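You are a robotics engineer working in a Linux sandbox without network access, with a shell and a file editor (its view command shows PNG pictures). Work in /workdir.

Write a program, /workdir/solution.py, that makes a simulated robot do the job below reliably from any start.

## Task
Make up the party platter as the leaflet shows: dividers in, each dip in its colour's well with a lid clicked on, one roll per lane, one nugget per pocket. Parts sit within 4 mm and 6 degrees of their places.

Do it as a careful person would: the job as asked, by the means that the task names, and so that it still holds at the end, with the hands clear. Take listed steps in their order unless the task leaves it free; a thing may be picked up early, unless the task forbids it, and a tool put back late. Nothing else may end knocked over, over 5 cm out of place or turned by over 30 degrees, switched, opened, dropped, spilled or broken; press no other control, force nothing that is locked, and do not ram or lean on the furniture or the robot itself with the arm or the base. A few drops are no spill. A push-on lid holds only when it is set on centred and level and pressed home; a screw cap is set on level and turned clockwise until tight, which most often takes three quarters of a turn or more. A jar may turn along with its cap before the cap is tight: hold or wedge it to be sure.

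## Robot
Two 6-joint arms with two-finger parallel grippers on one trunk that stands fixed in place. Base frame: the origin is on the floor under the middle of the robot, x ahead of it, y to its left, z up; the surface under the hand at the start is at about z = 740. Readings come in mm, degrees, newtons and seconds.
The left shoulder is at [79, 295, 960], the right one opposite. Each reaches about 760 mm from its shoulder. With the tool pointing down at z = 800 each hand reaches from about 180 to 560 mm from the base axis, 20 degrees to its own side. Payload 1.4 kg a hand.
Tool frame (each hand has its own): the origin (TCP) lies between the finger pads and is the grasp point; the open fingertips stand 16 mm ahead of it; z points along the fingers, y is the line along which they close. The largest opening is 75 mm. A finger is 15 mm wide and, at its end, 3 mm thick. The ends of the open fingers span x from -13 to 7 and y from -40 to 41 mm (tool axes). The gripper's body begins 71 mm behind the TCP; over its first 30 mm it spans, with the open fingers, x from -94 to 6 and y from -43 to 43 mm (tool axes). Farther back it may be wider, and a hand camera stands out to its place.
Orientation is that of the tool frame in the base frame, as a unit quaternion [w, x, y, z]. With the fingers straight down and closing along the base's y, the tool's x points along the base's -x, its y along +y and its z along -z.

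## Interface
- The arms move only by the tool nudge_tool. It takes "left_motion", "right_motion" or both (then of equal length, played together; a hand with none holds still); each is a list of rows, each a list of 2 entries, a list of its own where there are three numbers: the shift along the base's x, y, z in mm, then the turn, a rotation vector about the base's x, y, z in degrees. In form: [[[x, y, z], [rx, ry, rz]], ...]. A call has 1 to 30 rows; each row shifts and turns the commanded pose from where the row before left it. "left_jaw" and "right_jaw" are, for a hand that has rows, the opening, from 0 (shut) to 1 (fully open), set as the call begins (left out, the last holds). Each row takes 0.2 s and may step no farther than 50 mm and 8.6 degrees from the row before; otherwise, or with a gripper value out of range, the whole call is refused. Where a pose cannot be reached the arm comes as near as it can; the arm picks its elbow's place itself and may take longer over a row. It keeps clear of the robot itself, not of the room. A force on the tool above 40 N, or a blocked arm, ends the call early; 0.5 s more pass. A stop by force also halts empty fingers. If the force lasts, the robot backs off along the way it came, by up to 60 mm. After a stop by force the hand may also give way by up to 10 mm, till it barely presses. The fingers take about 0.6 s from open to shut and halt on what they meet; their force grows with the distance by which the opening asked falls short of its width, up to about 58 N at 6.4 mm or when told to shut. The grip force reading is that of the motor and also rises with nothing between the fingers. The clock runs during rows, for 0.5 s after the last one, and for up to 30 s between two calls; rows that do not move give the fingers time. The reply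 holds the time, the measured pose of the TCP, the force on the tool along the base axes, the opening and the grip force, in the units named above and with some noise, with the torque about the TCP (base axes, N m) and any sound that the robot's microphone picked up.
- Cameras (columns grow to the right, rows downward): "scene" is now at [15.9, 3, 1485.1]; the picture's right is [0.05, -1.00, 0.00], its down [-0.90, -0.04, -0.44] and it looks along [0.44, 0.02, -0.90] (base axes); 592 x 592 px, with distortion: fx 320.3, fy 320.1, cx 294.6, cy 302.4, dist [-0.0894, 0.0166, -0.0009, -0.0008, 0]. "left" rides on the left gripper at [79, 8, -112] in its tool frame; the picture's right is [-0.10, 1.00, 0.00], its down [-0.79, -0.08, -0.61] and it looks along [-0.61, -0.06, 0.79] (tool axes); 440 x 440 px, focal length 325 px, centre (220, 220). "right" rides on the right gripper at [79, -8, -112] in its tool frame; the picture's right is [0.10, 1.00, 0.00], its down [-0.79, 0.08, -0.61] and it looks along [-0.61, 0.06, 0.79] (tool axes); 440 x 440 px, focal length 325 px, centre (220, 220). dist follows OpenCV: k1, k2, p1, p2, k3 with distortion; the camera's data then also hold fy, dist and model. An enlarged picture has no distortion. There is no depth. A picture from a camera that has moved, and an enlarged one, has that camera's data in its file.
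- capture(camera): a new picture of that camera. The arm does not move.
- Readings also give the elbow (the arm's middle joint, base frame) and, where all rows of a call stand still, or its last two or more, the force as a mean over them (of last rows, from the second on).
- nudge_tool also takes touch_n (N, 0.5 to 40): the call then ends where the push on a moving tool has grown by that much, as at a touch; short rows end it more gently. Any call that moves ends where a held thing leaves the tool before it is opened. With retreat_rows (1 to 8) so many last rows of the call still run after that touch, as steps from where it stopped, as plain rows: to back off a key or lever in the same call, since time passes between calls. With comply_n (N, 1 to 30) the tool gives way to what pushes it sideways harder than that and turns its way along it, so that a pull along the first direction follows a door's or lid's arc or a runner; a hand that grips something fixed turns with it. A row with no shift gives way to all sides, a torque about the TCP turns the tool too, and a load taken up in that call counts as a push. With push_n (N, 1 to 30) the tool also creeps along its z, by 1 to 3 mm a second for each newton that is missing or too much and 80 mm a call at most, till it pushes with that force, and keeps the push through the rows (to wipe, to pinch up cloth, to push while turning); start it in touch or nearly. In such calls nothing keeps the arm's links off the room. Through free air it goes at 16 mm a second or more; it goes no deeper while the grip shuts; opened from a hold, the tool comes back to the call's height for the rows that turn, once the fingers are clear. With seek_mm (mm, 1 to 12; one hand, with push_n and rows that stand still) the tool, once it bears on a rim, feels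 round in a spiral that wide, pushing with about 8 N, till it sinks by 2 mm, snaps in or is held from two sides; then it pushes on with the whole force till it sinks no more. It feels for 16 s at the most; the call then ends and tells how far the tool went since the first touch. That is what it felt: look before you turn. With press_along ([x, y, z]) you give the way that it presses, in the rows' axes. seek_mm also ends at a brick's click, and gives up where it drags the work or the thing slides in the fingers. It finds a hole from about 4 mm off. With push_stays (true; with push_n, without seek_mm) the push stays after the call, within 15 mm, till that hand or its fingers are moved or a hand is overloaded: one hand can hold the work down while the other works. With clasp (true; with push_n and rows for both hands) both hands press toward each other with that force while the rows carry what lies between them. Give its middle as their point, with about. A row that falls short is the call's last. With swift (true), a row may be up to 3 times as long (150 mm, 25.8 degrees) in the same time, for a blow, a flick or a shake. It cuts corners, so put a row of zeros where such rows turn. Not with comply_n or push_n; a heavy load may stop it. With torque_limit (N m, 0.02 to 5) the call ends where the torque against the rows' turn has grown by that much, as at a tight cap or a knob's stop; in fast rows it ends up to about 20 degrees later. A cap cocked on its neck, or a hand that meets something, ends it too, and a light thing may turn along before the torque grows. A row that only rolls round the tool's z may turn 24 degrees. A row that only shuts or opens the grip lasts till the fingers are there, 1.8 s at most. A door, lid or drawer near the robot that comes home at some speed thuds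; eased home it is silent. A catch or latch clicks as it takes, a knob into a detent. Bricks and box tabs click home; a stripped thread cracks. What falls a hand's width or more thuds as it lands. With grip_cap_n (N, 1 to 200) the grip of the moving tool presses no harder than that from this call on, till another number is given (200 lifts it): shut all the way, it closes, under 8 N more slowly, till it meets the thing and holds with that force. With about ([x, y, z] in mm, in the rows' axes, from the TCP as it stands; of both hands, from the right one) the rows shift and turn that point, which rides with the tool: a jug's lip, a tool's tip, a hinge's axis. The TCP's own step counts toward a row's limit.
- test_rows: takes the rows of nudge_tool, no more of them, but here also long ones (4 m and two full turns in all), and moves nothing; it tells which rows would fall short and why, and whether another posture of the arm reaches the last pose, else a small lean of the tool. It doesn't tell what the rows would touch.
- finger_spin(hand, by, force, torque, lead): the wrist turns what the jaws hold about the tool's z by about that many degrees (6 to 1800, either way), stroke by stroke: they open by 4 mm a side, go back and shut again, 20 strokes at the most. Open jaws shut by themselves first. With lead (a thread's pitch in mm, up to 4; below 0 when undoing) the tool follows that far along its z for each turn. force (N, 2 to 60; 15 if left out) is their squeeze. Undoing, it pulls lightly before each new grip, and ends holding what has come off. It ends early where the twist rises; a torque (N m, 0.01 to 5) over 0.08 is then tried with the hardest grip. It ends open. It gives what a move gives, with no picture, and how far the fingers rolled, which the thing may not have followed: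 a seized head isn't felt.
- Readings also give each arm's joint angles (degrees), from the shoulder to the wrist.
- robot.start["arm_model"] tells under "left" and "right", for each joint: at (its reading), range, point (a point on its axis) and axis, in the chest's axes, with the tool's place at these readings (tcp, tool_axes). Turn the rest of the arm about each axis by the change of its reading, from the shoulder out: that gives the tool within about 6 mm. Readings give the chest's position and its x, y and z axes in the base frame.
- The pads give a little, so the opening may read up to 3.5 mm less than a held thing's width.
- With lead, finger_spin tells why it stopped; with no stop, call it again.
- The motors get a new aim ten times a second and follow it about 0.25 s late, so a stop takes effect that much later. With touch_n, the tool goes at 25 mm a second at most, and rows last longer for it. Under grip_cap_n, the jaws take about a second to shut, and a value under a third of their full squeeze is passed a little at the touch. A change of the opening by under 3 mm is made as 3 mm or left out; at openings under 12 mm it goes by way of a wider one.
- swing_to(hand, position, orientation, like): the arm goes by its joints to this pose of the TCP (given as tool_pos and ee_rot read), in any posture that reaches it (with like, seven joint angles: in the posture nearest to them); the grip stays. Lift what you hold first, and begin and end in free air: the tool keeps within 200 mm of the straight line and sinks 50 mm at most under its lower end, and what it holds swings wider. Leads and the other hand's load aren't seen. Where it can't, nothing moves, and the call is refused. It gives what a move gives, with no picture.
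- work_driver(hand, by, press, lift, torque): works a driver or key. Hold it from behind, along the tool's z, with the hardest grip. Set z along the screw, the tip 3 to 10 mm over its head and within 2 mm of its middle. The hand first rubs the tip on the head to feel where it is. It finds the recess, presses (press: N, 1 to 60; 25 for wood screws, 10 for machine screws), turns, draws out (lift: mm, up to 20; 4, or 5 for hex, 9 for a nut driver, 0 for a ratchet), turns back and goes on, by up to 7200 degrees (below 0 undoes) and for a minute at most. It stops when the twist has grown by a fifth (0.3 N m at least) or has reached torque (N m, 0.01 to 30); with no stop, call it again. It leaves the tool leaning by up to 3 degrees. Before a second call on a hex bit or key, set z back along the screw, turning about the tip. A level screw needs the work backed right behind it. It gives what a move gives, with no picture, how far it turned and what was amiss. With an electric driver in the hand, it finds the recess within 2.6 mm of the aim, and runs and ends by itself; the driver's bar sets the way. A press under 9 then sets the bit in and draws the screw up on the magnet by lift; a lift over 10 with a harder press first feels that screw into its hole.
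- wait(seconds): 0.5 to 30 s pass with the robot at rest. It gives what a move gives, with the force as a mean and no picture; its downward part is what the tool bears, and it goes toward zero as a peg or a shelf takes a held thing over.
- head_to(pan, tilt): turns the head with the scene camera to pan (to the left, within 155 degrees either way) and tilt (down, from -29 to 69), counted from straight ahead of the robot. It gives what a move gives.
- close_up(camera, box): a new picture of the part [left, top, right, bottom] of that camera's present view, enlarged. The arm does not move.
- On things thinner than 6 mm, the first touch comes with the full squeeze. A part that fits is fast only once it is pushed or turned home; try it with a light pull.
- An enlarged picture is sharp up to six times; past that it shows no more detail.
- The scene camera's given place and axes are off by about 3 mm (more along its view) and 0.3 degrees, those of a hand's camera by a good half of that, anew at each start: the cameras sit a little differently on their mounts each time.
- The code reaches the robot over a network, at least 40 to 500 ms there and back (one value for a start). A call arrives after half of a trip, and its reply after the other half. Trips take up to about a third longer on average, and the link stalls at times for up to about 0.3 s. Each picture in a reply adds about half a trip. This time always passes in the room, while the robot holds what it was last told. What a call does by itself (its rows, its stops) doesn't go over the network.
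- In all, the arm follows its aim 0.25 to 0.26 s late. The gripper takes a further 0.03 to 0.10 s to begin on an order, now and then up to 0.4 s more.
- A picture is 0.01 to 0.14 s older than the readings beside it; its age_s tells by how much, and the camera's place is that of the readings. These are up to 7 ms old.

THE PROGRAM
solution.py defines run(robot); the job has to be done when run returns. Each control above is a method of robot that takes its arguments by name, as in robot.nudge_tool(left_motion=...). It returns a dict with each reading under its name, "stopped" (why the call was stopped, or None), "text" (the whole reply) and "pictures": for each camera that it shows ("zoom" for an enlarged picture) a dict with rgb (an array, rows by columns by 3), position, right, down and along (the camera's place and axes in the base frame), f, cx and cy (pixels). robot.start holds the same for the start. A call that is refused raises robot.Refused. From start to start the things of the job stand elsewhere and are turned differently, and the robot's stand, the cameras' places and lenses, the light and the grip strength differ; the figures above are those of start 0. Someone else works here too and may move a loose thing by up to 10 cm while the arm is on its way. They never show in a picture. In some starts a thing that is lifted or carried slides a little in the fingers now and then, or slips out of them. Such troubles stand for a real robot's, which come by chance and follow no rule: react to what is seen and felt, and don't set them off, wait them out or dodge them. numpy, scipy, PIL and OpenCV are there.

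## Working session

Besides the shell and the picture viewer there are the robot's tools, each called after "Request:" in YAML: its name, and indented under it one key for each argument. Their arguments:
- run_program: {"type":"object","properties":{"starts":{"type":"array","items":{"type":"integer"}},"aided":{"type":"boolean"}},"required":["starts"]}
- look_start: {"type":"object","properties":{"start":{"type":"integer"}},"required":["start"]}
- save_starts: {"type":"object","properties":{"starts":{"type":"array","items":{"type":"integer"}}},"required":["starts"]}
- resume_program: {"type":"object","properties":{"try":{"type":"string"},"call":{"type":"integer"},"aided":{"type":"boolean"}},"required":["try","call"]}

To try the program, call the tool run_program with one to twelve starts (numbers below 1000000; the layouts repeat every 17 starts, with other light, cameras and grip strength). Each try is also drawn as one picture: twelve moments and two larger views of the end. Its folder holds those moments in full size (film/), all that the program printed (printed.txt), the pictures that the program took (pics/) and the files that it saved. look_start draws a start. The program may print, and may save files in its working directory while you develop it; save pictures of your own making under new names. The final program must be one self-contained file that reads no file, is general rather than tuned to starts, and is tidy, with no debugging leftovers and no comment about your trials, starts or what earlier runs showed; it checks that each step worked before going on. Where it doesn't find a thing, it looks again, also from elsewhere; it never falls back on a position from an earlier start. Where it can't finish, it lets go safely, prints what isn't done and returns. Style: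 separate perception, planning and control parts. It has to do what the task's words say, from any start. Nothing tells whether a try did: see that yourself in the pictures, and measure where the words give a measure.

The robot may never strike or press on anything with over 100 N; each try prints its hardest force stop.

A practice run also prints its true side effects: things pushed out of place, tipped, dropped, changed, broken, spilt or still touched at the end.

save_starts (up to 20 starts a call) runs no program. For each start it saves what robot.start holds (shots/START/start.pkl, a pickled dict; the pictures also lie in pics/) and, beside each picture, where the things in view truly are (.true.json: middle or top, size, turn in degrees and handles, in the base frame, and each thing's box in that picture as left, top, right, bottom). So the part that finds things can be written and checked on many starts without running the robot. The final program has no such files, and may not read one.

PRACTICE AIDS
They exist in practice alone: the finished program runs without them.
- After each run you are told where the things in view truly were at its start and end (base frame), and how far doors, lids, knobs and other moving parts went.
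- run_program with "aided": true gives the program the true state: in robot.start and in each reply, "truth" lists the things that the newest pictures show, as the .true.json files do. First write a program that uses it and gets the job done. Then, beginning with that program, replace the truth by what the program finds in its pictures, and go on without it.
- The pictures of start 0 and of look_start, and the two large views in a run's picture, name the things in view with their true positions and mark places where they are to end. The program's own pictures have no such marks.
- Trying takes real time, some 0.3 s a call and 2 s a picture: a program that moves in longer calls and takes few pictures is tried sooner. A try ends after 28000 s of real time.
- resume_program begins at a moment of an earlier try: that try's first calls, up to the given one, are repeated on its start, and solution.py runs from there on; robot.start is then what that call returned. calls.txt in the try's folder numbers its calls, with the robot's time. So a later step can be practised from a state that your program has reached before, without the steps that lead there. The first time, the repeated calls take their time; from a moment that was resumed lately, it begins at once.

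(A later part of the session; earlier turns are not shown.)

```bash
cd /workdir && cat src/75_moves.py src/30_parts.py
```

```text
# ======================================================================================
# Planning: grips and moves
# ======================================================================================

class Grips:
    """The ways to hold a kind of part: tool poses in the part's frame, with a cost and a width each.

    The tool's axis passes through the part at a level above its middle and some way along it,
    and the fingertips reach a depth beyond that point. Fingers that lean by more than is safe tend to slip off.
    """

    def __init__(self, kind, levels, depths, yaws, tilts, leans=(0,), alongs=(0,), best_tilt=0, safe_lean=90):
        yaw, tilt, lean, along, level, depth = combinations(yaws, tilts, leans, alongs, levels, depths)
        R = pointing(yaw, tilt, lean)
        self.tools = frame(np.c_[along, 0 * along, level] + R[:, :, 2] * (depth - FINGER_TIP)[:, None], R)
        self.widths = np.ptp(R[:, :, 1] @ kind.hull.T, axis=1)
        skew = 0 if kind.round else abs(wrap(yaw, 180))
        self.costs = (((tilt - best_tilt) / 25) ** 2 + (lean / 11) ** 2 + (along / (0.35 * kind.half[0])) ** 2
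                      + 3 * (1 - depth / depths[0]) ** 2 + level - levels[0]
                      + np.interp(skew, (0, 65, 90), (0, 9, 8)) + 10 * (abs(lean) > safe_lean))


class Rakes:
    """The ways to draw a part along: tool poses in its frame at which the shut fingers slant down over its edge."""
    STANDOFF = 6.5

    def __init__(self, kind, yaws, leans=(40, 46, 51, 56), overlaps=range(22, 6, -3), pulls=(60, 36)):
        yaw, tilt, lean, side, overlap, pull = combinations(yaws, range(-45, 46, 15), leans, (-1, 1), overlaps, pulls)
        R = pointing(yaw, tilt, lean * side)
        back = R[:, :, 1] * side[:, None]
        way, edge = -unit(back * [1, 1, 0]), kind.hull[(back @ kind.hull.T).argmax(1)]
        touch = way * (way * edge).sum(1, keepdims=True) + UP * edge
        self.tools = frame(touch + back * self.STANDOFF + R[:, :, 2] * (overlap - FINGER_TIP)[:, None], R)
        self.pulls = way * pull[:, None]
        self.costs = (tilt / 30) ** 2 + abs(lean - leans[0]) / 16 + (overlaps[0] - overlap) / 3 + (pulls[0] - pull) / 10


ALL_ROUND = range(0, 360, 15)
RAKES = {ROLL: Rakes(ROLL, (0, 180)), NUGGET: Rakes(NUGGET, ALL_ROUND)}
LYING_CUP_GRIPS = Grips(CUP, (13,), (11, 8), (90, 270), range(-115, 126, 5))
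UPTURNED_CUP_GRIPS = Grips(CUP, (0,), (11, 8), (90, 270), range(115, 246, 5), best_tilt=180)
ROLL_NUDGES = Rakes(ROLL, (0, 180), range(20, -36, -4), range(9, -6, -1), (26,))
GRIPS = {
    DIVIDER: Grips(DIVIDER, (9,), (10, 6), (0, 180), range(-20, 41, 5), alongs=range(-60, 61, 15), best_tilt=15),
    CUP: Grips(CUP, (13,), (11, 8), ALL_ROUND, range(-20, 46, 5)),
    LID: Grips(LID, (1.5,), (4, 3, 2), ALL_ROUND, range(-20, 36, 5)),
    ROLL: Grips(ROLL, (0,), (7, 5, 3, 1), (0, 180), range(-30, 41, 10), range(-42, 43, 6), range(-30, 31, 15)),
    NUGGET: Grips(NUGGET, (0, 3), (7, 5, 3, 0, -3), ALL_ROUND, (*range(-30, 31, 10), 36, 42, 46, 49, 52),
                  (-20, -14, -7, 0, 7, 14, 20), safe_lean=10),
}

# Each: how much wider than the part the fingers open, the margins beside and under them, and what that costs.
PICK_OPENINGS = ((15, 4, 1.8, 0.0), (9, 2, 1.8, 0.7), (5.5, 1, 0.5, 2.5), (6, 1, -1, 8.0))
RELEASE_OPENINGS = ((9, 3, 2.2, 0.0), (5.5, 2, 2.2, 0.3), (5, 1, 1, 1.8))
STAYING_SHUT = ((0, 4, 3, 0.0), (0, 1, 1, 4.0))


def grips_for(kind, pose):
    if fallen(kind, pose):
        return UPTURNED_CUP_GRIPS if upturned(pose) else LYING_CUP_GRIPS
    return GRIPS[kind]


def like_turns(kind):
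    """Turns after which a part fills the same spot."""
    return range(0, 360, 30 if kind.round else 180)


def pick_openings(kind):
    """The fingers shut step by step; on a soft part, a step is to end just after they have met it.

    They also meet it more gently after a longer run-up.
    """
    if not kind.give:
        return PICK_OPENINGS
    return [(JAW_STEP * round(wider / JAW_STEP) + 0.6, margin, headroom, 1.8 * price)
            for wider, margin, headroom, price in PICK_OPENINGS]


@dataclass
class Move:
    """One pick and place, or one pull with shut fingers."""
    part: Part
    hand: str
    grip: np.ndarray           # the tool in the part's frame
    width: float               # of the part between the fingers; none for a pull
    pick_gap: float
    release_gap: float
    goal: np.ndarray           # where the part is let go
    cost: float
    place: Place = None        # none for a stop on the way
    dip: float = 0.0           # by how much the fingers sink during a pull

    def rate(self, model, room, pose, openings):
        (cost,), (gap,) = rate_grips(model, room, self.part.kind, pose, self.grip[None], np.array([self.width]), openings)
        return cost, gap

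    def turn_round(self):
        """Leaves the hand's way as it is for a part that turns out to lie the other way round."""
        self.grip, self.goal = frame(R=rz(180)) @ self.grip, self.goal @ frame(R=rz(180))


def cheapest(moves):
    return min(filter(None, moves), key=lambda move: move.cost, default=None)


def rate_grips(model, room, kind, pose, grips, widths, openings):
    """For some grips on a part at a pose: what it costs to use each, and how wide to open."""
    if not len(grips):
        return widths, widths
    tools, foot = pose @ grips, apply(pose, kind.hull)[..., 2].min()
    above = hovering(tools, foot)
    between = [shifted(tools, (above - tools)[:, :3, 3] * share) for share in (0.3, 0.6)]
    effort = strain(model, tools, widths.max() + 6)
    for stop in (above, *between):
        able = np.isfinite(effort)
        effort[able] = np.maximum(effort[able], strain(model, stop[able], widths.max() + 6))
    costs, gaps = np.full(len(tools), np.inf), np.zeros(len(tools))
    for width, (wider, margin, headroom, price) in itertools.product(np.unique(widths.round()), openings):
        left = np.flatnonzero(np.isfinite(effort) & np.isinf(costs) & (widths.round() == width))
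        limits = (14, FULL_GAP) if wider else (0, 0)
        points = hand_points(width, np.clip(width + wider, *limits))
        for stop in (tools, *between):
            left = left[room.clearance(stop[left], points, margin) > headroom]
        costs[left], gaps[left] = effort[left] + price, np.clip(widths[left] + wider, *limits)
    return costs, gaps


class Planner:
    """Chooses the next move toward filling some places."""
    EASY, AWKWARD, RELAY = 5.0, 8.0, 2.0
    TIERS = 0, 1, 2.5, 5, 8, 12, np.inf

    def __init__(self, table, setbacks=0):
        self.table, self.setbacks = table, setbacks
        self.models = {hand: table.calibration.arm(hand) for hand in SIDE}
        self.rooms, self.known_picks = {}, {}

    def room(self, part):
        if part not in self.rooms:
            self.rooms[part] = Room(self.table, without=part)
        return self.rooms[part]

    def varied(self, costs):
        """After setbacks, other ways get their turn."""
        return costs + np.random.default_rng(int(2 * self.setbacks)).random(len(costs)) * min(0.5 * self.setbacks, 4)

    def picks(self, part, pose, hand, tier):
        """The grips of one range of cost that take a part at a pose, with their costs and openings."""
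        key = part, pose.tobytes(), hand, tier
        if key not in self.known_picks:
            grips = grips_for(part.kind, pose)
            own = self.varied(grips.costs)
            chosen = np.flatnonzero((own >= tier[0]) & (own < tier[1]))
            costs, gaps = rate_grips(self.models[hand], self.room(part), part.kind, pose,
                                     grips.tools[chosen], grips.widths[chosen], pick_openings(part.kind))
            self.known_picks[key] = chosen, costs + own[chosen], gaps
        return self.known_picks[key]

    def direct(self, part, start, goal, limit=np.inf):
        """The best single move that takes a part from one pose to another for less than a limit."""
        kind, grips, room, best = part.kind, grips_for(part.kind, start), self.room(part), None
        for tier, (hand, model) in itertools.product(zip(self.TIERS, self.TIERS[1:]), self.models.items()):
            if tier[0] >= limit:
                break
            chosen, pick_costs, pick_gaps = self.picks(part, start, hand, tier)
            for turn, drop in itertools.product(like_turns(kind), (0, 1.5, 3) if kind.food else (0,)):
                able = np.flatnonzero(pick_costs < limit)
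                end = shifted(turned(goal, turn), UP * drop)
                tools, widths = grips.tools[chosen[able]], grips.widths[chosen[able]]
                costs, gaps = rate_grips(model, room, kind, end, tools, widths, RELEASE_OPENINGS)
                costs += pick_costs[able] + 0.3 * drop + abs(wrap(heading(end) - heading(start))) / 200
                if costs.min(initial=np.inf) < limit:
                    k, limit = costs.argmin(), costs.min()
                    best = Move(part, hand, tools[k], widths[k], pick_gaps[able[k]], gaps[k], end, limit)
        return best

    def stops(self, part):
        """Free, level spots on the boards where a part can be put down on its way, the handiest first."""
        table, kind, room = self.table, part.kind, self.room(part)
        x, y, yaw = combinations(range(250, 480, 25), range(-450, 460, 25), (0, 90))
        spots = frame(np.c_[x, y, 0 * x + TABLE + BOARD + kind.half[2]], table.platter[:3, :3] @ rz(yaw))
        under = apply(spots, surface(-kind.half * [1, 1, 0], kind.half * [1, 1, 0], 8))
        level = (room.height(under, 14) < TABLE + BOARD + 1) & (room.height(under, 0) > TABLE + BOARD - 1)
        spots = spots[level.all(1) & (np.linalg.norm(spots[:, :3, 3] - part.centre, axis=1) > 30)]
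        order = np.linalg.norm(spots[:, :2, 3] - (330, np.sign(part.centre[1]) * 230), axis=1).argsort()
        return list(spots[order[:15:3]]) if kind is not DIVIDER else []

    def relay(self, part, place, limit):
        """The first of several moves that take a part to a place, with the cost of them all."""
        table, goal, best = self.table, self.table.goal(place), None
        pockets = [table.goal(other) for other in table.places_of(part.kind)
                   if part.kind is NUGGET and other is not place and not table.blocker(other)]
        for stop in pockets + self.stops(part):
            first = self.direct(part, part.pose, stop, limit - self.RELAY)
            if first:
                second = self.direct(part, stop, goal, limit - self.RELAY - first.cost)
                first.cost += self.RELAY + (second.cost if second else 40 + norm(stop[:3, 3] - goal[:3, 3]) / 50)
                if first.cost < limit:
                    best, limit = first, first.cost
        return best

    def awkward(self, part):
        """Whether a part lies where no hand gets a sound grip on it."""
        tiers = [tier for tier in zip(self.TIERS, self.TIERS[1:]) if tier[0] < self.AWKWARD]
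        return not any((self.picks(part, part.pose, hand, tier)[1] < self.AWKWARD).any() for tier in tiers for hand in SIDE)

    def pull(self, part, grips, pulls, own_costs, dip=0.0):
        """The best of some pulls on a part with shut fingers; those toward where the hands work well come first."""
        room, half, moves = self.room(part), part.kind.half, []
        swept = apply(part.pose, surface(-half, half, 10)) + pulls[:, None] * np.linspace(0.25, 1, 4)[:, None, None, None]
        free = room.height(swept, 2).max((0, 2)) < self.table.ground(part.corners).max() + 2
        stages = [inverse(part.pose) @ shifted(part.pose @ grips, (pulls - UP * dip) * share) for share in (0, 0.35, 1)]
        for hand, model in self.models.items():
            handy = unit((shoulder(hand) + [300, 0, 0] - part.centre) * [1, 1, 0])
            costs = np.where(free, self.varied(own_costs) + 10 * (1 - unit(pulls) @ handy), np.inf)
            for tools in stages:
                able = np.isfinite(costs)
                costs[able] += rate_grips(model, room, part.kind, part.pose, tools[able], 0 * costs[able], STAYING_SHUT)[0]
            k = costs.argmin()
            if np.isfinite(costs[k]):
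                moves.append(Move(part, hand, grips[k], 0, 0, 0, shifted(part.pose, pulls[k]), costs[k], dip=dip))
        return cheapest(moves)

    def rake(self, part):
        """A pull that draws a piece of food along."""
        rakes = RAKES[part.kind]
        return self.pull(part, rakes.tools, rakes.pulls @ part.pose[:3, :3].T * [1, 1, 0], rakes.costs)

    def nudge(self, roll):
        """A short pull that draws a roll away from the edge of a board, and its raised flank down."""
        away = ROLL_NUDGES.pulls[:, 1] * self.table.board_beside(ROLL, roll.pose) < 0
        pulls = ROLL_NUDGES.pulls @ roll.pose[:3, :3].T * [1, 1, 0]
        return self.pull(roll, ROLL_NUDGES.tools[away], pulls[away], ROLL_NUDGES.costs[away], dip=9)

    def topple(self, part):
        """A pull that lays a nugget flat that stands on its edge."""
        way = unit(part.pose[:3, 2] * [-1, -1, 0])
        R = pointing(*combinations(ALL_ROUND, range(-30, 51, 10), (-20, 0, 20)))
        tools = frame(part.centre + 6 * UP - 22 * way - R[:, :, 2] * FINGER_TIP, R)
        costs = 20 * (1 + R[:, 2, 2]) + np.where(R[:, :, 2] @ way < -0.4, np.inf, 0)
        return self.pull(part, inverse(part.pose) @ tools, np.tile(26 * way, (len(R), 1)), costs)

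    def aside(self, part, tip=0.0):
        """The best move that lays a part down on a free spot, tipped by some angle."""
        heights = np.array([UP, rx(tip)[2]]) @ part.kind.hull.T
        best, tipped = None, frame(UP * (heights[0].min() - heights[1].min()), rx(tip))
        for stop in self.stops(part):
            best = self.direct(part, part.pose, stop @ tipped, best.cost if best else np.inf) or best
        return best

    def stand_up(self, cup):
        """A move that rights a fallen cup; let go at a slant, it rocks upright. Failing that, one that brings it nearer."""
        return cheapest(self.aside(cup, tip) for tip in (0, 17, 34)) or self.aside(cup, CUP_ON_SIDE)

    def turn_over(self, cup):
        """A move that lays an upturned cup on its side, taking it from whichever side there is room."""
        for _ in range(12):
            move = cheapest(self.aside(cup, tip) for tip in (CUP_ON_SIDE, 100, 115))
            if move:
                return move
            cup.pose = turned(cup.pose, 75)

    def fill(self, place):
        table, best = self.table, None
        blocker = table.blocker(place)
        if blocker and not table.suits(blocker, place):
            return self.aside(blocker)
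        kept = [table.occupant(other) for other in table.places[:table.places.index(place)]]
        parts = [blocker] if blocker else [part for part in table.parts if table.suits(part, place) and part not in kept]
        for part in sorted(parts, key=table.settled):
            if not (best and table.settled(part) and best.cost < self.EASY):
                best = self.direct(part, part.pose, table.goal(place), best.cost if best else np.inf) or best
        if best:
            best.place = place
        for part in parts if not best or best.cost > self.EASY else ():
            best = self.relay(part, place, best.cost if best else np.inf) or best
        for part in [best.part] if best else parts:
            if part.kind is NUGGET and slant(part.pose) > ON_EDGE:
                best = self.topple(part) or best
            elif fallen(part.kind, part.pose):
                best = (self.turn_over if upturned(part.pose) else self.stand_up)(part) or best
            elif table.board_beside(part.kind, part.pose):
                best = self.nudge(part) or self.aside(part) or best
            elif part.kind in RAKES and not table.on_platter(part.pose) and self.awkward(part):
                best = self.rake(part) or best
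        return best

    def still_reachable(self, move, goal):
        """Whether a move's grip can put its part down at a pose."""
        return np.isfinite(move.rate(self.models[move.hand], self.room(move.part), goal, RELEASE_OPENINGS)[0])

    def refuge(self, move, held):
        """A free spot on which a part can be put down as it has come to lie in the hand."""
        move = replace(move, grip=inverse(held))
        spots = (turned(stop, turn) for stop in self.stops(move.part) for turn in like_turns(move.part.kind))
        return next((spot for spot in spots if self.still_reachable(move, spot)), None)

    def still_possible(self, move):
        """Whether a move's grip suits its part as now seen; sets the opening anew."""
        openings = pick_openings(move.part.kind) if move.width else STAYING_SHUT
        cost, move.pick_gap = move.rate(self.models[move.hand], self.room(move.part), move.part.pose, openings)
        return np.isfinite(cost)

    def press(self, lid):
        """The hand and the tool pose that put shut fingertips on the middle of a lid."""
        R = pointing(*combinations(ALL_ROUND, range(-20, 36, 5)))
        lowest = np.c_[np.clip(-R[:, 2, 0] * 30, -4, 5), 0 * R[:, 2, 0], 0 * R[:, 2, 0] + FINGER_TIP]
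        tools = frame(lid.centre + UP * LID.half[2] - (R @ lowest[..., None])[..., 0], R)
        costs = {hand: strain(model, tools, 0) + strain(model, hovering(tools, lid.centre[2]), 0) + 10 * (1 + R[:, 2, 2])
                 for hand, model in self.models.items()}
        hand = min(costs, key=lambda hand: costs[hand].min())
        return hand, tools[costs[hand].argmin()]

    def next_move(self, places):
        return next(filter(None, map(self.fill, places)), None)


# ======================================================================================
# The platter and its parts
# ======================================================================================

TABLE = 740.0
BOARD, BOARD_HALF = 8.0, np.array([172.5, 128.0])
BOARD_TOP = block([*BOARD_HALF, 0])[[0, 2, 6, 4]] + UP * BOARD
LEAFLET = np.array([(x, y, z) for y in (-210, 210) for x, z in ((0, 0), (150, 262), (190, 0))], float)

# The platter's frame lies on the table under its middle, with y toward the lanes.
PLATTER_HALF = np.array([125.1, 170.0])
FLOOR, RIB_TOP, RING_TOP, RIM_TOP = 6.0, 11.2, 16.4, 26.6
RING_INNER, RING_OUTER = 22.45, 33.95
WELLS = [(x, 0.0) for x in (78.0, 0.0, -78.0)]
SLOTS = [(0.0, 42.4), (0.0, -42.4)]
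LANE_PITCH, RIB_SPAN = 39.45, (62.4, 149.1)
LANES = [(k * LANE_PITCH, 106.0) for k in (2.5, 1.5, 0.5, -0.5, -1.5, -2.5)]
POCKETS = [(x, y) for y in (-136.0, -78.0) for x in (78.0, 0.0, -78.0)]
POCKET_HALF = np.array([31.5, 24.5])


def platter_relief(points):
    """The platter's height at points of its own frame."""
    x, y = points[..., 0], points[..., 1]
    rim = outside_box(points, PLATTER_HALF)
    low_walls = (abs(wrap(x, LANE_PITCH)) < 1.7) & (y > RIB_SPAN[0]) & (y < RIB_SPAN[1])
    high_walls = abs(abs(y) - SLOTS[0][1]) < 6
    for pocket in POCKETS:
        low_walls |= abs(outside_box(points[..., :2] - pocket, POCKET_HALF)) < 1.7
    for well in WELLS:
        high_walls |= abs(np.hypot(x - well[0], y - well[1]) - (RING_INNER + RING_OUTER) / 2) < 6
    return np.select([rim > 0, rim > -3.2, high_walls, low_walls], [0, RIM_TOP, RING_TOP, RIB_TOP], FLOOR)


@dataclass(frozen=True, eq=False)
class Kind:
    """A sort of part. Its frame lies in its middle, with x along its length and z up."""
    name: str
    count: int
    half: np.ndarray
    hull: np.ndarray
    sole: tuple                # half the length and half the width of what it stands on
    grip_force: float
    entry: float               # how high above its place it meets the place's walls
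    near_enough: tuple         # how many mm and degrees from its place it may seem to be
    round: bool = False
    outline: np.ndarray = None     # of a piece of food
    give: float = 0.0          # by how much a soft one may be squeezed in the grip

    @property
    def food(self):
        return self.outline is not None


def lathe(*rings, count=16):
    return np.vstack([circle(count) * radius + UP * z for radius, z in rings])


def roll_shape(*half_section):
    section = np.vstack([half_section, np.multiply(half_section, (-1, 1))])
    return np.vstack([np.c_[np.full(len(section), x), section * size]
                      for x, size in ((-49.8, 0.74), (-45.1, 1), (45.1, 1), (49.8, 0.74))])


# A roll as the fingers meet it, and as it is seen, with its flanks sagging.
ROLL_HULL = roll_shape((0, 11.4), (6.4, 10.7), (10.6, 8.5), (13.3, 5.1), (14.2, 0), (13.3, -5.1), (10.6, -8.5), (6.4, -10.7), (0, -11.4))
ROLL_OUTLINE = roll_shape((4, 10.4), (10.2, 6.7), (15, -1.5), (14.3, -7), (9, -11.4))

# A nugget as it is seen, crumbs and all.
NUGGET_OUTLINE = np.array([
    [4, 0, 11], [-5.5, 3.5, 11], [1, -7, 10.5], [6.5, 6, 9.5], [-13, -1.5, 11.5], [12, -5.5, 10], [-4.5, 11, 9.5],
    [15, 4, 7.5], [7.5, -13, 9], [6.5, 13, 6.5], [-14.5, -7.5, 9], [0.5, -17.5, 6.5], [16.5, 11.5, 4],
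    [-20.5, 4, 4], [18.5, -16, 4.5], [-1, 19.5, 3.5], [-17.5, -15.5, 2], [7.5, -18.5, 3], [10.5, 17, 3],
    [25.5, -9, 3], [-9, 17.5, 2.5], [23, 12.5, -1], [-23.5, 3.5, -3], [6.5, 18.5, 2], [-22, -13, 0], [-24, 0, 1],
    [23.5, -11, -7], [-5, 18, -3], [-15.5, -14.5, -10], [23, 9, -8], [5.5, -19, -2], [-22.5, -6.5, -9],
    [24, -10, -8.5], [-9.5, 16, -4.5], [-3.5, -16, -8.5], [21.5, 14.5, -7], [-23, 3, -9], [15, -16, -6],
    [-7.5, -12.5, -11.5], [-13, 3.5, -10], [3, 8, -10.5], [7, -1, -11], [-2.5, 2.5, -11]])
NUGGET_HULL = NUGGET_OUTLINE * [0.98, 0.93, 0.96]

DIVIDER = Kind("divider", 2, np.array([120, 2, 19.0]), block([120, 2, 19]), (120, 2), 45, 21, (3.8, 3))
CUP = Kind("dip", 3, np.array([25.5, 25.5, 16]), lathe((20, -16), (25.5, 16), count=32), (20, 20), 10, 10.5, (4, 8), round=True)
LID = Kind("lid", 3, np.array([28.7, 28.7, 4.4]), lathe((28.7, -4.4), (28.7, 4.4)), (28, 28), 10, 6, (2.6, 4), round=True)
ROLL = Kind("roll", 6, np.array([50.3, 14.3, 11.5]), ROLL_HULL, (47, 5), 2.5, 9, (3.0, 4.2), outline=ROLL_OUTLINE, give=4.0)
NUGGET = Kind("nugget", 6, np.array([24.3, 17.8, 11]), NUGGET_HULL, (15, 11), 6.5, 7, (2.5, 4.2), outline=NUGGET_OUTLINE)
SAUCE_RADIUS, SAUCE_LEVEL, CUP_LIP = 23.3, 11.0, (24.2, 25.6)
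SAUCE = replace(CUP, outline=lathe((18.3, -15.7), (22.6, 11.5), count=60))     # as it shows through a cup's wall
ON_EDGE = 45.0                                     # a part that slants more than this lies on its edge or its side
CUP_ON_SIDE = 80.0                                 # the slant of a cup that has fallen over
ROLL_LEAN = 28.0                                   # a roll beside a board may lean on it by this much, unseen
LID_INNER, LID_OVERLAP = 26.1, 6.0
DIVIDER_RIDGE = 119.4, 2.0, 16.5                   # where a divider's ends and its top edge show
CLIP_RAIL = box((-110, -8, -19), (110, 8, -6))     # holds the clips in which a divider stands at first

LEAFLET_STEPS = [(DIVIDER, SLOTS), (CUP, WELLS), (LID, WELLS), (ROLL, LANES), (NUGGET, POCKETS)]


def fallen(kind, pose):
    return kind is CUP and slant(pose) > ON_EDGE


def upturned(pose):
    return slant(pose) > 180 - ON_EDGE


@dataclass(eq=False)
class Part:
    kind: Kind
    pose: np.ndarray
    hue: float = 0.0           # of a dip's sauce

    @property
    def centre(self):
        return self.pose[:3, 3]

    @property
    def corners(self):
        return apply(self.pose, self.kind.hull)


@dataclass(eq=False)
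class Place:
    """Where the leaflet wants a part, in the platter's frame."""
    kind: Kind
    pose: np.ndarray
    hue: float = 0.0           # of a well's ring
    clicked: bool = False      # the lid at this place has gone home
    balked: bool = False       # it has been pressed in vain
    tries: int = 0

    @classmethod
    def at(cls, kind, spot):
        foot = FLOOR + (2 * CUP.half[2] - LID_OVERLAP if kind is LID else 0)
        return cls(kind, frame((*spot, foot + kind.half[2]), rz(90 if kind is ROLL else 0)))
```

```bash
cd /workdir; cat dev/x10.py; cat dev/x15.py; cat dev/trace.py
```

```text
def run(robot):
    robot=_S['log']=Log(robot)
    try:
        job=Job(robot); job.get_ready(); T=job.table; H=job.hands
        def tr(tag):
            L=_S['log'].log; t=next((o['truth'] for _,_,o in L[::-1] if isinstance(o,dict) and o.get('truth') and any('roll' in x['name'] for x in o['truth'])),[])
            say(tag,[(x['centre'],x['yaw'],x['tilt']) for x in t if 'roll' in x['name'] and x['centre'][2]<757])
        spots=sorted([p.centre.copy() for p in T.parts_of(ROLL) if T.board_beside(ROLL,p.pose)],key=lambda c:-c[0]); tr('TRUTH')
        for spot,place in zip(spots[:1],T.places_of(ROLL)[1::2]):
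            for _ in range(5):
                if job.seated(place): break
                try:
                    p=min(T.parts_of(ROLL),key=lambda p:norm(p.centre-spot)); others=[q for q in T.parts_of(ROLL) if q is not p]
                    suits=T.suits; T.suits=lambda part,pl: suits(part,pl) and (part not in others or pl is not place)
                    try: m=Planner(T).fill(place)
                    finally: del T.suits
                    if not m: say('no move'); break
                    if H.approach(m,.2) and Planner(T).still_possible(m):
                        job.carry_out(m); spot=m.goal[:3,3]
                        if not m.width: job.cameras.close_up(spot+block([80,80,0])); tr('TRUTH')
                except Setback as e: job.recover(e)
        H.leave()
    except Exception: say(_tb.format_exc())
    finally:
        robot.save(); _pk.dump({'lag':_S['lag'],'views':_S.get('views'),'world':(T.boards,T.leaflet,T.clips,[p.hue for p in T.places])},open('dev.pkl','wb'))

GRIPS[ROLL]=Grips(ROLL,(0,),(7,5,3,1),(0,180),range(-30,41,10),range(-42,43,6),(-30,-15,15,30))
GRIPS[ROLL].costs-=(GRIPS[ROLL].tools[:,0,3]/17.6)**2*0.9; GRIPS[ROLL].costs=np.maximum(GRIPS[ROLL].costs,0)
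def _work(s):
    s.get_ready(); s.steps_behind.update((DIVIDER,CUP,LID)); s.do_step(ROLL)
Job.work=_work
def _rp2(s):
    T=s.table; print('rolls',[np.round(T.miss(T.occupant(pl),pl),1).tolist() if T.occupant(pl) else None for pl in T.places_of(ROLL)])
Job.report=_rp2

# ---- development tracing
import time as _t, traceback as _tb
def _desc(m):
    R=m.grip[:3,:3]; lean=np.degrees(np.arcsin(R[2,1])); tilt=np.degrees(np.arctan2(-R[2,0],-R[2,2])); yaw=np.degrees(np.arctan2(-R[0,1],R[1,1]))
    return '%s %s(%d,%d)->(%d,%d)%s c%.1f y%d t%d l%d a%d g%d/%d/%d'%(m.hand[0],m.part.kind.name,*m.part.centre[:2],*m.goal[:2,3],'' if m.place else '*',m.cost,round(yaw),round(tilt),round(lean),m.grip[0,3]*(m.part.kind in(ROLL,DIVIDER)),m.width,m.pick_gap,m.release_gap)
def _wrap(cls,name,before=None,after=None):
    f=getattr(cls,name)
    def g(*a,**k):
        c=before(*a,**k) if before else None
        o=f(*a,**k)
        if after: after(o,c,*a,**k)
        return o
    setattr(cls,name,g)
_S={'lag':[],'fits':[],'n':0}
def _n(): return '#%d'%(len(_S['log'].log)-1)
def _tr(part):
    L=_S['log'].log; tr=next((o['truth'] for _,_,o in L[::-1][:3] if o.get('truth')),None)
    if not tr: return ''
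    c=[t for t in tr if part.kind.name in t['name'] and norm(np.array(t['centre'])-part.centre)<25]
    if not c: return ''
    t=min(c,key=lambda t:norm(np.array(t['centre'])-part.centre))
    return 'ERR %s yaw %.0f tilt %s'%(part.centre-t['centre'],0 if part.kind.round else wrap(heading(part.pose)-t['yaw']-90*(part.kind is DIVIDER),180),t['tilt'])
def _ap(o,c,s,m,*a): say('  seen',_n(),difference(m.part.pose,c),_S['fit'],_tr(m.part))
def _ab(s,m,*a): say(_n(),'t%d'%s.arms[m.hand].reply['t'],'MOVE',_desc(m)); return m.part.pose
_wrap(Hands,'approach',_ab,_ap)
_fp=fit_part
def fit_part(kind,views,expected,doubt,start=None,reach=5.0):
    f=_fp(kind,views,expected,doubt,start,reach); _S['lastfit']=(kind.name,f.matched,f.visible); return f
def _loc(o,c,s,part,views,reach=6,likely=None):
    if reach==9 or _S.get('want') is part: _S['fit']=(o.matched,o.visible)
_wrap(Table,'locate',None,_loc)
def _si(o,c,s,v): say('  sight',_n(),v.camera,o,_S['pf'],difference(v.pose,c)[:3]) if not o or _S.get('v') else None
_pf=fit_platter
def fit_platter(*a,**k): f=_pf(*a,**k); _S['pf']=(f.matched,f.visible); return f
_wrap(Table,'sight',lambda s,v:v.pose,_si)
_wrap(Hands,'weigh_up_load',lambda s,p:s.load.held,lambda o,c,s,p:say('  held',_n(),difference(s.load.held,c),_S['lastfit'],'platter',_S.get('pf'),_tr(s.load.move.part)))
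def _cd(s,*a): _S['cd']=len(_S['log'].log)
_wrap(Arm,'come_down',_cd,lambda o,c,s,goal,*a:say('  down',_n(),len(_S['log'].log)-_S['cd'],'miss',difference(s.pose,goal),'' if o else 'JAM'))
_wrap(Arm,'shut',None,lambda o,c,s,force:say('  shut',s.gap,s.reply[s.hand+'_finger_force']))
_wrap(Arm,'set_gap',None,lambda o,c,s,gap:say('  gap short',_n(),gap,s.gap) if abs(gap-s.gap)>2 else None)
_wrap(Hands,'clear_tips',lambda s,arm,*a:(arm.pose,_n()),lambda o,c,s,arm,*a:say('  tips up',_n(),difference(arm.pose,c[0])[:3]) if _n()!=c[1] else None)
def print(*a,**k):
    import builtins
    if not str(a[0]).startswith('Trying'): builtins.print(*a,**k)
_wrap(Arm,'push_down',lambda s,f,**k:s.pose,lambda o,c,s,f,**k:say('  push',f,s.reply.get('heard'),difference(s.pose,c),s.reply[s.hand+'_contact_force'],s.reply['stopped'] or '',s.reply['text'].split('head pan')[1][20:] if k else ''))
def _cp(o,c,s,m): say('  put',_n(),_S['fit'],difference(m.part.pose,s.table.goal(m.place) if m.place else m.goal)[:3],np.array(s.table.miss(m.part,m.place)) if m.place else '',_tr(m.part)); _S['want']=0
_wrap(Hands,'check_put',lambda s,m:_S.update(want=m.part),_cp)
_wrap(Job,'recover',lambda s,e:say(_n(),'SETBACK',e,_S.get('fit')))
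_wrap(Job,'survey',None,lambda o,c,s:say(_n(),'survey',[len(s.table.parts_of(k)) for k,_ in LEAFLET_STEPS]))
_wrap(Hands,'look_at',None,lambda o,c,s,arm,t,*a:say(_n(),'look',arm.hand,t,bool(o)) if not o or _S.get('ready') else None)
def _rd(o,c,s): _S['ready']=1; say('ready',[len(s.table.parts_of(k)) for k,_ in LEAFLET_STEPS],'platter',s.calibration.state[30:],'offsets',s.calibration.state[9:12],s.calibration.state[21:24])
_wrap(Job,'get_ready',None,_rd)
_wrap(Table,'review',None,lambda o,c,s,v,p:say('  gone',_n(),[(q.kind.name,q.centre) for q in o]) if o else None)
def _fo(o,c,s,path,speed,gap=None,rest=2): _S['lag'].append((s.hand,c[0],np.array(path),s.joints,c[1],s.lead,speed,len(_S['log'].log)-1))
_wrap(Arm,'follow',lambda s,*a,**k:(s.joints,s.lead),_fo)
def _se(o,c,s,*a,**k):
    x={k:v for k,v in s.reply.items() if k.split('_')[0].split()[0] not in('left','right','chest','head','t','text','truth','pictures') and v}
    if x: say('  reply',_n(),x)
_wrap(Arm,'send',None,_se)
def _cv(o,c,s,camera,picture): _S.setdefault('views',[]).append((len(_S['log'].log)-1,camera,s.table.calibration.state.copy(),s.table.calibration.covariance.copy(),[(p.kind.name,p.pose,p.hue) for p in s.table.parts],{h:a.reply for h,a in s.arms.items()}))
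_wrap(Cameras,'view',None,_cv)
def _rp(s):
    T=s.table; _S['world']=(T.boards,T.leaflet,T.clips,[p.hue for p in T.places])
    say('END',_n(),'t',s.arms['left'].reply['t'],[(pl.kind.name[0],*np.round(T.miss(T.occupant(pl),pl),1).tolist()) if T.occupant(pl) else None for pl in T.places]); say('platter',s.calibration.state[30:])
_wrap(Job,'report',_rp)
_wrap(Job,'__init__',None,lambda o,c,s,r:_S.update(job=s))
_run=run
def run(robot):
    robot=_S['log']=Log(robot); t0=_t.time()
    try: _run(robot)
    except Exception: say(_tb.format_exc()); print('CRASH',_tb.format_exc()[-600:])
    finally:
        T=_S['job'].table; say('real %.0f s'%(_t.time()-t0)); robot.save(); _pk.dump({'lag':_S['lag'],'views':_S.get('views'),'world':(T.boards,T.leaflet,T.clips,[p.hue for p in T.places])},open('dev.pkl','wb'))
```

```bash
cd /workdir && cat runs/048_start178/out.txt | cut -c1-200 | head -80; cat dev/t24.py; cat dev/t26.py
```

```text
#32 survey [2, 3, 3, 6, 6]
ready [2, 3, 3, 6, 6] platter [401.4  33.1  -0.1] offsets [ 4.2  0.4  0.9] [ 1.8 -0.3 -1.3]
#32 t40 MOVE l roll(368,399)->(500,139) c1.1 y180 t0 l0 a-14 g28/44/33
  seen #34 [-1.7  0.6 -0.1  0.0  0.0 -0.3] (127, 128) ERR [ 0.3 -0.8 -0.6] yaw -0 tilt 0
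  down #42 8 miss [ 0.6 -0.7 -0.2  0.0 -0.2 -0.0] 
  shut 26.1 1.1
  shut 26.1 2.5
  shut 25.7 1.7
  held #51 [-0.8  0.9 -0.0 -0.0 -0.2  0.0] ('roll', 71, 72) platter (151, 162) ERR [ 2.4 -2.4  1.2] yaw -1 tilt 1
  down #58 7 miss [-0.3 -0.2  0.3 -0.0  0.0 -0.1] 
  put #61 (123, 129) [-1.0  1.2 -0.2] [ 1.6  2.9] ERR [ 2.3 -2.1 -0.7] yaw -0 tilt 0
#61 t144 MOVE l roll(251,399)->(460,138) c1.1 y180 t0 l0 a-14 g28/44/33
  seen #63 [-1.3  1.8  0.1 -0.4 -0.1 -0.1] (125, 128) ERR [ 0.7  0.4 -0.4] yaw -0 tilt 0
  down #72 9 miss [ 1.0 -0.7 -0.1  0.1  0.2 -0.2] 
  shut 24.6 3.8
  held #77 [-2.1  1.1 -0.3 -0.0  0.0 -0.3] ('roll', 73, 76) platter (173, 179) ERR [ 2.7 -2.5  1.6] yaw -1 tilt 0
  down #84 7 miss [-1.2  0.6 -0.6 -0.1  0.3  0.2] 
  put #87 (121, 128) [-1.7  0.1 -0.2] [ 1.7  2.0] ERR [ 2.1 -1.9 -0.7] yaw -0 tilt 2
#87 t201 MOVE l roll(309,405)->(421,138) c1.1 y180 t0 l0 a-14 g28/44/33
  seen #89 [-1.1  2.1  0.1 -0.4 -0.0 -0.4] (121, 128) ERR [ 0.8  0.6 -0.4] yaw -0 tilt 0
  down #97 8 miss [-2.1 -0.2 -0.6 -0.3  0.5  0.0] 
  shut 26.1 2.1
  shut 23.4 5.0
  held #103 [-1.4  1.8 -0.2 -0.1  0.2  0.2] ('roll', 67, 68) platter (182, 189) ERR [ 2.1 -1.8  1.8] yaw -0 tilt 2
  down #110 7 miss [-1.1  0.9 -1.2  0.2  0.4  0.0] 
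  tips up #111 [-0.2  0.1  0.2]
  put #114 (118, 128) [-2.6  0.8 -0.1] [ 2.7  1.9] ERR [ 1.6 -1.2 -0.6] yaw 0 tilt 2
#114 t258 MOVE l roll(493,466)->(381,139) c2.1 y0 t0 l-6 a14 g28/43/33
  seen #117 [ 0.2  0.7 -0.7  5.4  0.1  2.2] (120, 128) ERR [ 1.0 -1.5 -1.1] yaw 0 tilt 2
  down #125 8 miss [ 0.5  0.3  0.6  0.1 -0.2  0.1] 
  shut 26.1 2.4
  shut 25.7 2.2
  shut 24.6 3.4
  held #133 [-0.8 -1.4  4.6 -0.1  3.0 -0.7] ('roll', 55, 55) platter (59, 60) ERR [ 1.2  0.2 -3.9] yaw 0 tilt 4
  down #140 7 miss [-0.3  0.4 -0.2  0.2  0.1  0.2] 
  put #143 (109, 118) [-0.3 -2.3 -0.2] [ 2.3  1.7] ERR [ 1.1 -1.3 -0.7] yaw 1 tilt 2
#143 t329 MOVE l roll(376,489)->(376,514)* c22.7 y0 t0 l-8 a0 g0/0/0
  seen #146 [-2.3  1.8 -0.5  0.0  0.2 -0.2] (120, 126) ERR [-1.2 -0.5 -1.6] yaw -0 tilt 23
  down #154 8 miss [ 1.1 -1.4 -0.4 -0.1 -0.1  0.2] 
#160 survey [2, 3, 3, 6, 6]
#160 t369 MOVE l roll(374,509)->(341,138) c1.8 y0 t0 l0 a-15 g28/44/33
  seen #162 [-1.0  1.4  0.5 14.0  0.3 -0.7] (110, 120) ERR [-0.4  0.2 -0.8] yaw -0 tilt 2
  down #170 8 miss [ 0.7  0.7  0.9  0.1 -0.2  0.2] 
  shut 26.1 1.9
  shut 25.7 2.0
  shut 25.4 2.0
  held #178 [-0.5  1.7  0.1 -0.1  0.5 -1.1] ('roll', 46, 46) platter (142, 149) ERR [ 1.8 -0.2  1.4] yaw 1 tilt 2
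  down #185 7 miss [-0.1 -0.1  0.2  0.0 -0.0 -0.1] 
  put #188 (109, 118) [-0.9 -1.8  0.0] [ 2.1  0.8] ERR [ 0.8 -1.9 -0.5] yaw 0 tilt 0
#188 t435 MOVE l roll(582,422)->(607,422)* c28.2 y180 t0 l16 a0 g0/0/0
  seen #190 [ 1.3  3.9  0.8 -0.3  0.1  0.5] (121, 125) ERR [ 1.9  1.4 -0.6] yaw 0 tilt 30
  down #199 9 miss [-1.0  0.0  0.7 -0.1  0.2 -0.1] 
#205 survey [2, 3, 3, 6, 6]
#205 t474 MOVE l roll(600,421)->(302,138) c2.5 y180 t0 l6 a-14 g28/43/33
  seen #207 [ 1.5  0.3  0.1 -0.2  0.0  0.1] (121, 128) ERR [ 1.9 -1.9 -1.4] yaw 0 tilt 34
  down #215 8 miss [-1.0  0.2 -1.3 -0.0  0.3 -0.0] 
  shut 23.4 1.6
  held #220 [-0.2  0.9 -0.7  0.0 -0.6 -0.4] ('roll', 72, 73) platter (171, 179) ERR [ 0.0 -2.3  0.8] yaw 1 tilt 31
  down #228 8 miss [ 0.3 -0.4  3.5 -0.0 -0.1  0.1] 
  put #231 (97, 127) [-2.4  1.6 -0.1] [ 2.9  4.3] ERR [ 0.9  0.5  1.4] yaw -0 tilt 7
#231 t536 MOVE l roll(299,140)->(302,138) c5.8 y180 t-10 l0 a-32 g28/35/33
  seen #233 [ 0.3 -1.7  0.0  1.2  0.1  0.4] (100, 113) ERR [ 1.3 -1.1  1.4] yaw 0 tilt 7
  down #243 8 miss [ 0.0 -0.3  0.5 -0.0  0.0 -0.3] 
  shut 21.8 4.9
  held #247 [ 6.0  0.7  0.5 -0.0  0.0 -0.2] ('roll', 66, 73) platter (136, 140) ERR [ 1.5  4.1  1.9] yaw 0 tilt 7
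  down #255 8 miss [-0.4 -0.7  0.7  0.0 -0.1 -0.1] 
  put #258 (101, 116) [ 0.1 -6.3 -0.0] [ 6.3  1.5] ERR [ 1.3 -2.3  1.5] yaw 0 tilt 7
#258 t587 MOVE l roll(302,132)->(302,139) c5.6 y180 t0 l0 a-14 g28/35/33
  seen #260 [-0.2  2.1 -0.1 -2.4  0.1 -0.1] (90, 113) ERR [ 1.1 -0.2  1.4] yaw -0 tilt 7
  down #270 8 miss [ 0.4 -0.5 -0.4 -0.1 -0.2  0.2] 
  shut 22.2 4.4
  held #274 [-1.6  1.3 -0.3  0.1  0.3 -1.4] ('roll', 75, 78) platter (161, 170) ERR [ 1.6 -2.4  1.4] yaw 1 tilt 8
  down #281 7 miss [-0.5 -0.0  0.5  0.0 -0.0 -0.0] 
  tips up #283 [-0.1  0.3  4.7]
  put #286 (110, 130) [-1.3  3.0 -0.1] [ 3.3  3.6] ERR [ 1.0  0.1  1.4] yaw -0 tilt 7
#290 survey [2, 3, 3, 6, 6]
real 283 s
from r import *
R=Run(sys.argv[1]); a,b=int(sys.argv[2]),int(sys.argv[3]); xy=np.array(eval(sys.argv[4]))
for n in range(a,b):
    name,k,o=R.log[n]
    if not isinstance(o,dict): continue
    tr=[(t['centre'],t['yaw'],t['tilt']) for t in o.get('truth',[]) if 'roll' in t['name'] and norm(np.array(t['centre'][:2])-xy)<60]
    print(n,name,{x:y for x,y in k.items() if 'motion' not in x},o.get('left_tool_pos'),o.get('left_contact_force'),o.get('left_finger_gap'),o.get('left_finger_force'),tr if name!='nudge_tool' else '')
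import glob,sys,pickle,numpy as np,collections,os
n=0
for d in sorted(glob.glob('/workdir/runs/03[3-9]*')+glob.glob('/workdir/runs/04[48]*')):
    if not os.path.exists(d+'/log.pkl'): continue
    try: L=pickle.load(open(d+'/log.pkl','rb'))
    except Exception: continue
    for i,(name,k,o) in enumerate(L):
        if not isinstance(o,dict): continue
        if name=='nudge_tool' and 0<k.get('grip_cap_n',0)<=4:
            h='left' if 'left_motion' in k else 'right'; seq=[(o[h+'_finger_gap'],o[h+'_finger_force'])]
            for nm,kk,oo in L[i+1:]:
                if h+'_jaw' in kk: break
                if nm=='nudge_tool' and isinstance(oo,dict): seq.append((oo[h+'_finger_gap'],oo[h+'_finger_force']))
            s=np.array(seq); n+=len(s)>1
            if np.ptp(s[:,0])>1.2 or s[0,0]+s[0,1]/1.1<26.2: print(d[-12:],i,k['grip_cap_n'],' '.join('%.1f/%.1f'%tuple(x) for x in s[:14]))
print(n)
```

```bash
cd /workdir/dev && python3 t24.py 048_start178 214 232 "(600,421)" | cut -c1-220; python3 t26.py | cut -c1-220; ls /workdir/runs/048_start178; cat /workdir/runs/048_start178/printed.txt | tail
```

```text
214 nudge_tool {} [600.3, 410.0, 773.3] [-1.7, -0.8, 0.4] 43.7 0.0 
215 nudge_tool {} [601.2, 410.5, 769.3] [-6.1, -1.1, 1.2] 43.7 0.1 
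216 nudge_tool {'grip_cap_n': 2.5, 'left_jaw': 0.0} [599.8, 410.3, 765.4] [-2.4, 0.0, -0.4] 23.4 1.6 
217 nudge_tool {} [594.1, 409.7, 823.7] [-0.3, -0.5, -1.5] 23.4 1.3 
218 nudge_tool {} [406.2, 137.4, 838.1] [2.1, -1.8, -0.6] 23.4 2.2 
219 nudge_tool {} [292.5, 111.8, 827.7] [1.0, -0.6, 0.0] 23.4 2.0 
220 capture {'camera': 'left'} None None None None []
221 nudge_tool {} [292.8, 111.1, 798.7] [2.9, -2.8, -1.7] 16.8 17.0 
222 nudge_tool {} [294.5, 110.2, 792.8] [-1.3, 0.1, 1.4] 16.0 6.0 
223 nudge_tool {} [294.8, 110.0, 788.8] [-0.6, -0.1, 1.4] 15.6 6.5 
224 nudge_tool {} [295.0, 110.7, 785.8] [-1.0, -0.6, 0.7] 16.0 5.3 
225 nudge_tool {} [295.7, 109.9, 780.4] [-0.8, -0.5, 1.8] 16.0 6.0 
226 nudge_tool {} [296.0, 109.4, 777.4] [-1.6, -1.0, 3.6] 16.0 5.7 
227 nudge_tool {} [296.1, 109.5, 777.2] [-0.3, -0.3, 4.1] 16.0 5.4 
228 nudge_tool {} [296.2, 109.8, 776.8] [-1.6, -0.4, 7.9] 16.0 6.0 
229 nudge_tool {'left_jaw': 0.4499256243794529} [297.3, 109.5, 774.5] [-0.4, -0.1, 6.5] 33.9 0.0 
230 nudge_tool {} [289.0, 115.0, 818.9] [-0.5, 0.0, -1.5] 33.9 0.1 
231 capture {'camera': 'left'} None None None None []
/033_start39 445 1.6 25.5/1.4 0.0/4.5 0.0/4.0 0.0/4.2 0.0/3.7
/033_start51 575 1.6 25.9/1.5 26.1/1.9 25.9/1.3 25.9/1.4 25.9/1.5 25.9/1.3 25.9/0.9 25.9/1.4 21.8/3.9 21.6/3.6 21.8/4.1 21.8/5.3 21.6/3.7 21.6/3.8
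/034_start58 487 1.6 25.6/2.0 0.0/44.6 0.0/44.3 0.0/44.4 0.0/44.6
/034_start58 508 1.6 25.6/2.5 25.4/2.0 25.4/1.3 25.4/1.1 25.2/1.1 25.2/1.0 0.4/0.1 0.4/0.0 0.4/0.1 0.4/0.0 0.4/0.2 0.4/0.1 0.4/0.0 0.4/0.0
/034_start58 538 1.6 25.8/1.3 0.0/5.6 0.0/5.9 0.0/5.0 0.0/6.0
/034_start58 558 1.6 26.2/1.5 0.0/0.1 0.0/0.0 0.0/0.0 0.0/0.1 0.0/0.1 0.0/0.1 0.0/0.0
/034_start59 484 1.6 22.1/1.0 0.0/0.0 0.0/0.2 0.0/0.0 0.0/0.1
/034_start59 539 1.6 19.8/4.4
/034_start59 556 1.6 22.1/1.7 22.1/1.9 22.1/1.1 22.1/1.8 22.1/1.7 22.1/1.7 22.1/1.1 22.1/1.7 22.1/1.2 22.1/1.7
/034_start59 583 1.6 15.6/1.6
/034_start59 601 1.6 0.0/17.4
/034_start59 619 1.6 25.1/1.9 11.8/0.1 0.0/0.1 0.0/0.0
/034_start59 637 1.6 22.2/0.4 0.1/0.0 0.1/0.0 0.1/0.0 0.1/0.0
/034_start59 656 1.6 22.3/0.9 0.0/31.6 0.0/31.7 0.0/31.8 0.0/31.3
/034_start59 699 1.6 26.4/1.2 0.0/26.5 0.0/25.9 0.0/26.5 0.0/26.3
/035_start65 485 2.5 17.3/5.3
/035_start65 506 2.5 18.6/5.0
/035_start65 557 2.5 20.2/2.4 20.2/1.9 20.2/2.4 20.2/1.7 20.2/2.0 20.2/2.2 20.2/1.9 20.2/1.6 20.2/2.1 20.2/1.5 20.2/2.0
/035_start76 477 2.5 22.3/2.5 22.3/2.7 22.3/2.2 22.3/2.1 22.3/2.3 22.3/2.4 22.3/2.1 22.3/2.2 22.3/2.3 22.3/2.4 22.3/2.1
/036_start25 109 2.5 26.2/2.0 26.2/1.8 26.2/1.9 26.2/1.6 26.2/1.3 26.2/1.5 26.2/1.8 26.2/1.9 26.2/2.1 22.6/6.3
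/036_start76 63 2.5 22.0/1.6 22.0/1.9 22.0/1.9 22.0/2.1 22.0/2.0 22.0/2.0 22.0/2.2 22.0/1.7 22.0/2.3 22.0/1.6 22.0/1.7 22.0/2.5
s/036_start8 66 2.5 24.0/1.5 24.0/1.9 24.0/1.3 24.0/1.7 24.0/1.6 24.0/2.0 24.0/1.4 24.0/1.6 24.0/1.5 24.0/2.1 24.0/1.9
/037_start42 63 2.5 22.6/1.7 22.6/2.3 22.6/1.4 22.6/1.4 22.6/1.6 22.6/1.7 22.6/1.8 22.6/2.2 22.6/2.1 22.6/1.7
038_start144 506 2.5 23.4/2.7 23.4/1.4 23.4/2.0 23.4/1.8 23.4/1.9 23.4/1.8 23.4/2.1 23.4/2.3 23.4/1.8 23.4/1.7 23.4/1.5 23.4/1.7 23.4/2.1 23.4/1.8
/038_start90 407 2.5 25.9/2.4 25.9/1.6 0.0/45.9 0.0/46.5 0.0/46.4
/038_start90 430 2.5 23.0/2.0 23.0/1.5 23.0/1.8 23.0/1.5 23.0/1.7 23.0/1.5 23.0/1.2 23.0/1.8 23.0/1.5 23.0/2.0
/038_start98 407 2.5 26.2/1.5 26.2/2.0 0.0/31.5 0.0/31.8 0.0/31.8
039_start161 380 2.5 26.0/1.7 26.0/1.2 0.8/0.0 0.8/0.1 0.8/0.1
044_start200 460 2.5 25.3/1.8 25.1/1.2 25.3/2.7 7.6/0.1 0.0/0.0 0.0/0.1
044_start208 473 2.5 25.7/2.2 6.8/0.0 0.0/2.0 0.0/2.3
048_start178 216 2.5 23.4/1.6 23.4/1.3 23.4/2.2 23.4/2.0 16.8/17.0 16.0/6.0 15.6/6.5 16.0/5.3 16.0/6.0 16.0/5.7 16.0/5.4 16.0/6.0
478
calls.txt
dev.pkl
film
film.png
log.pkl
out.txt
pics
printed.txt
solution.py
rolls [[1.6, 1.8], [1.5, 1.2], [2.0, 1.5], [2.6, 1.4], [1.6, 0.6], [2.5, 4.2]]
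```

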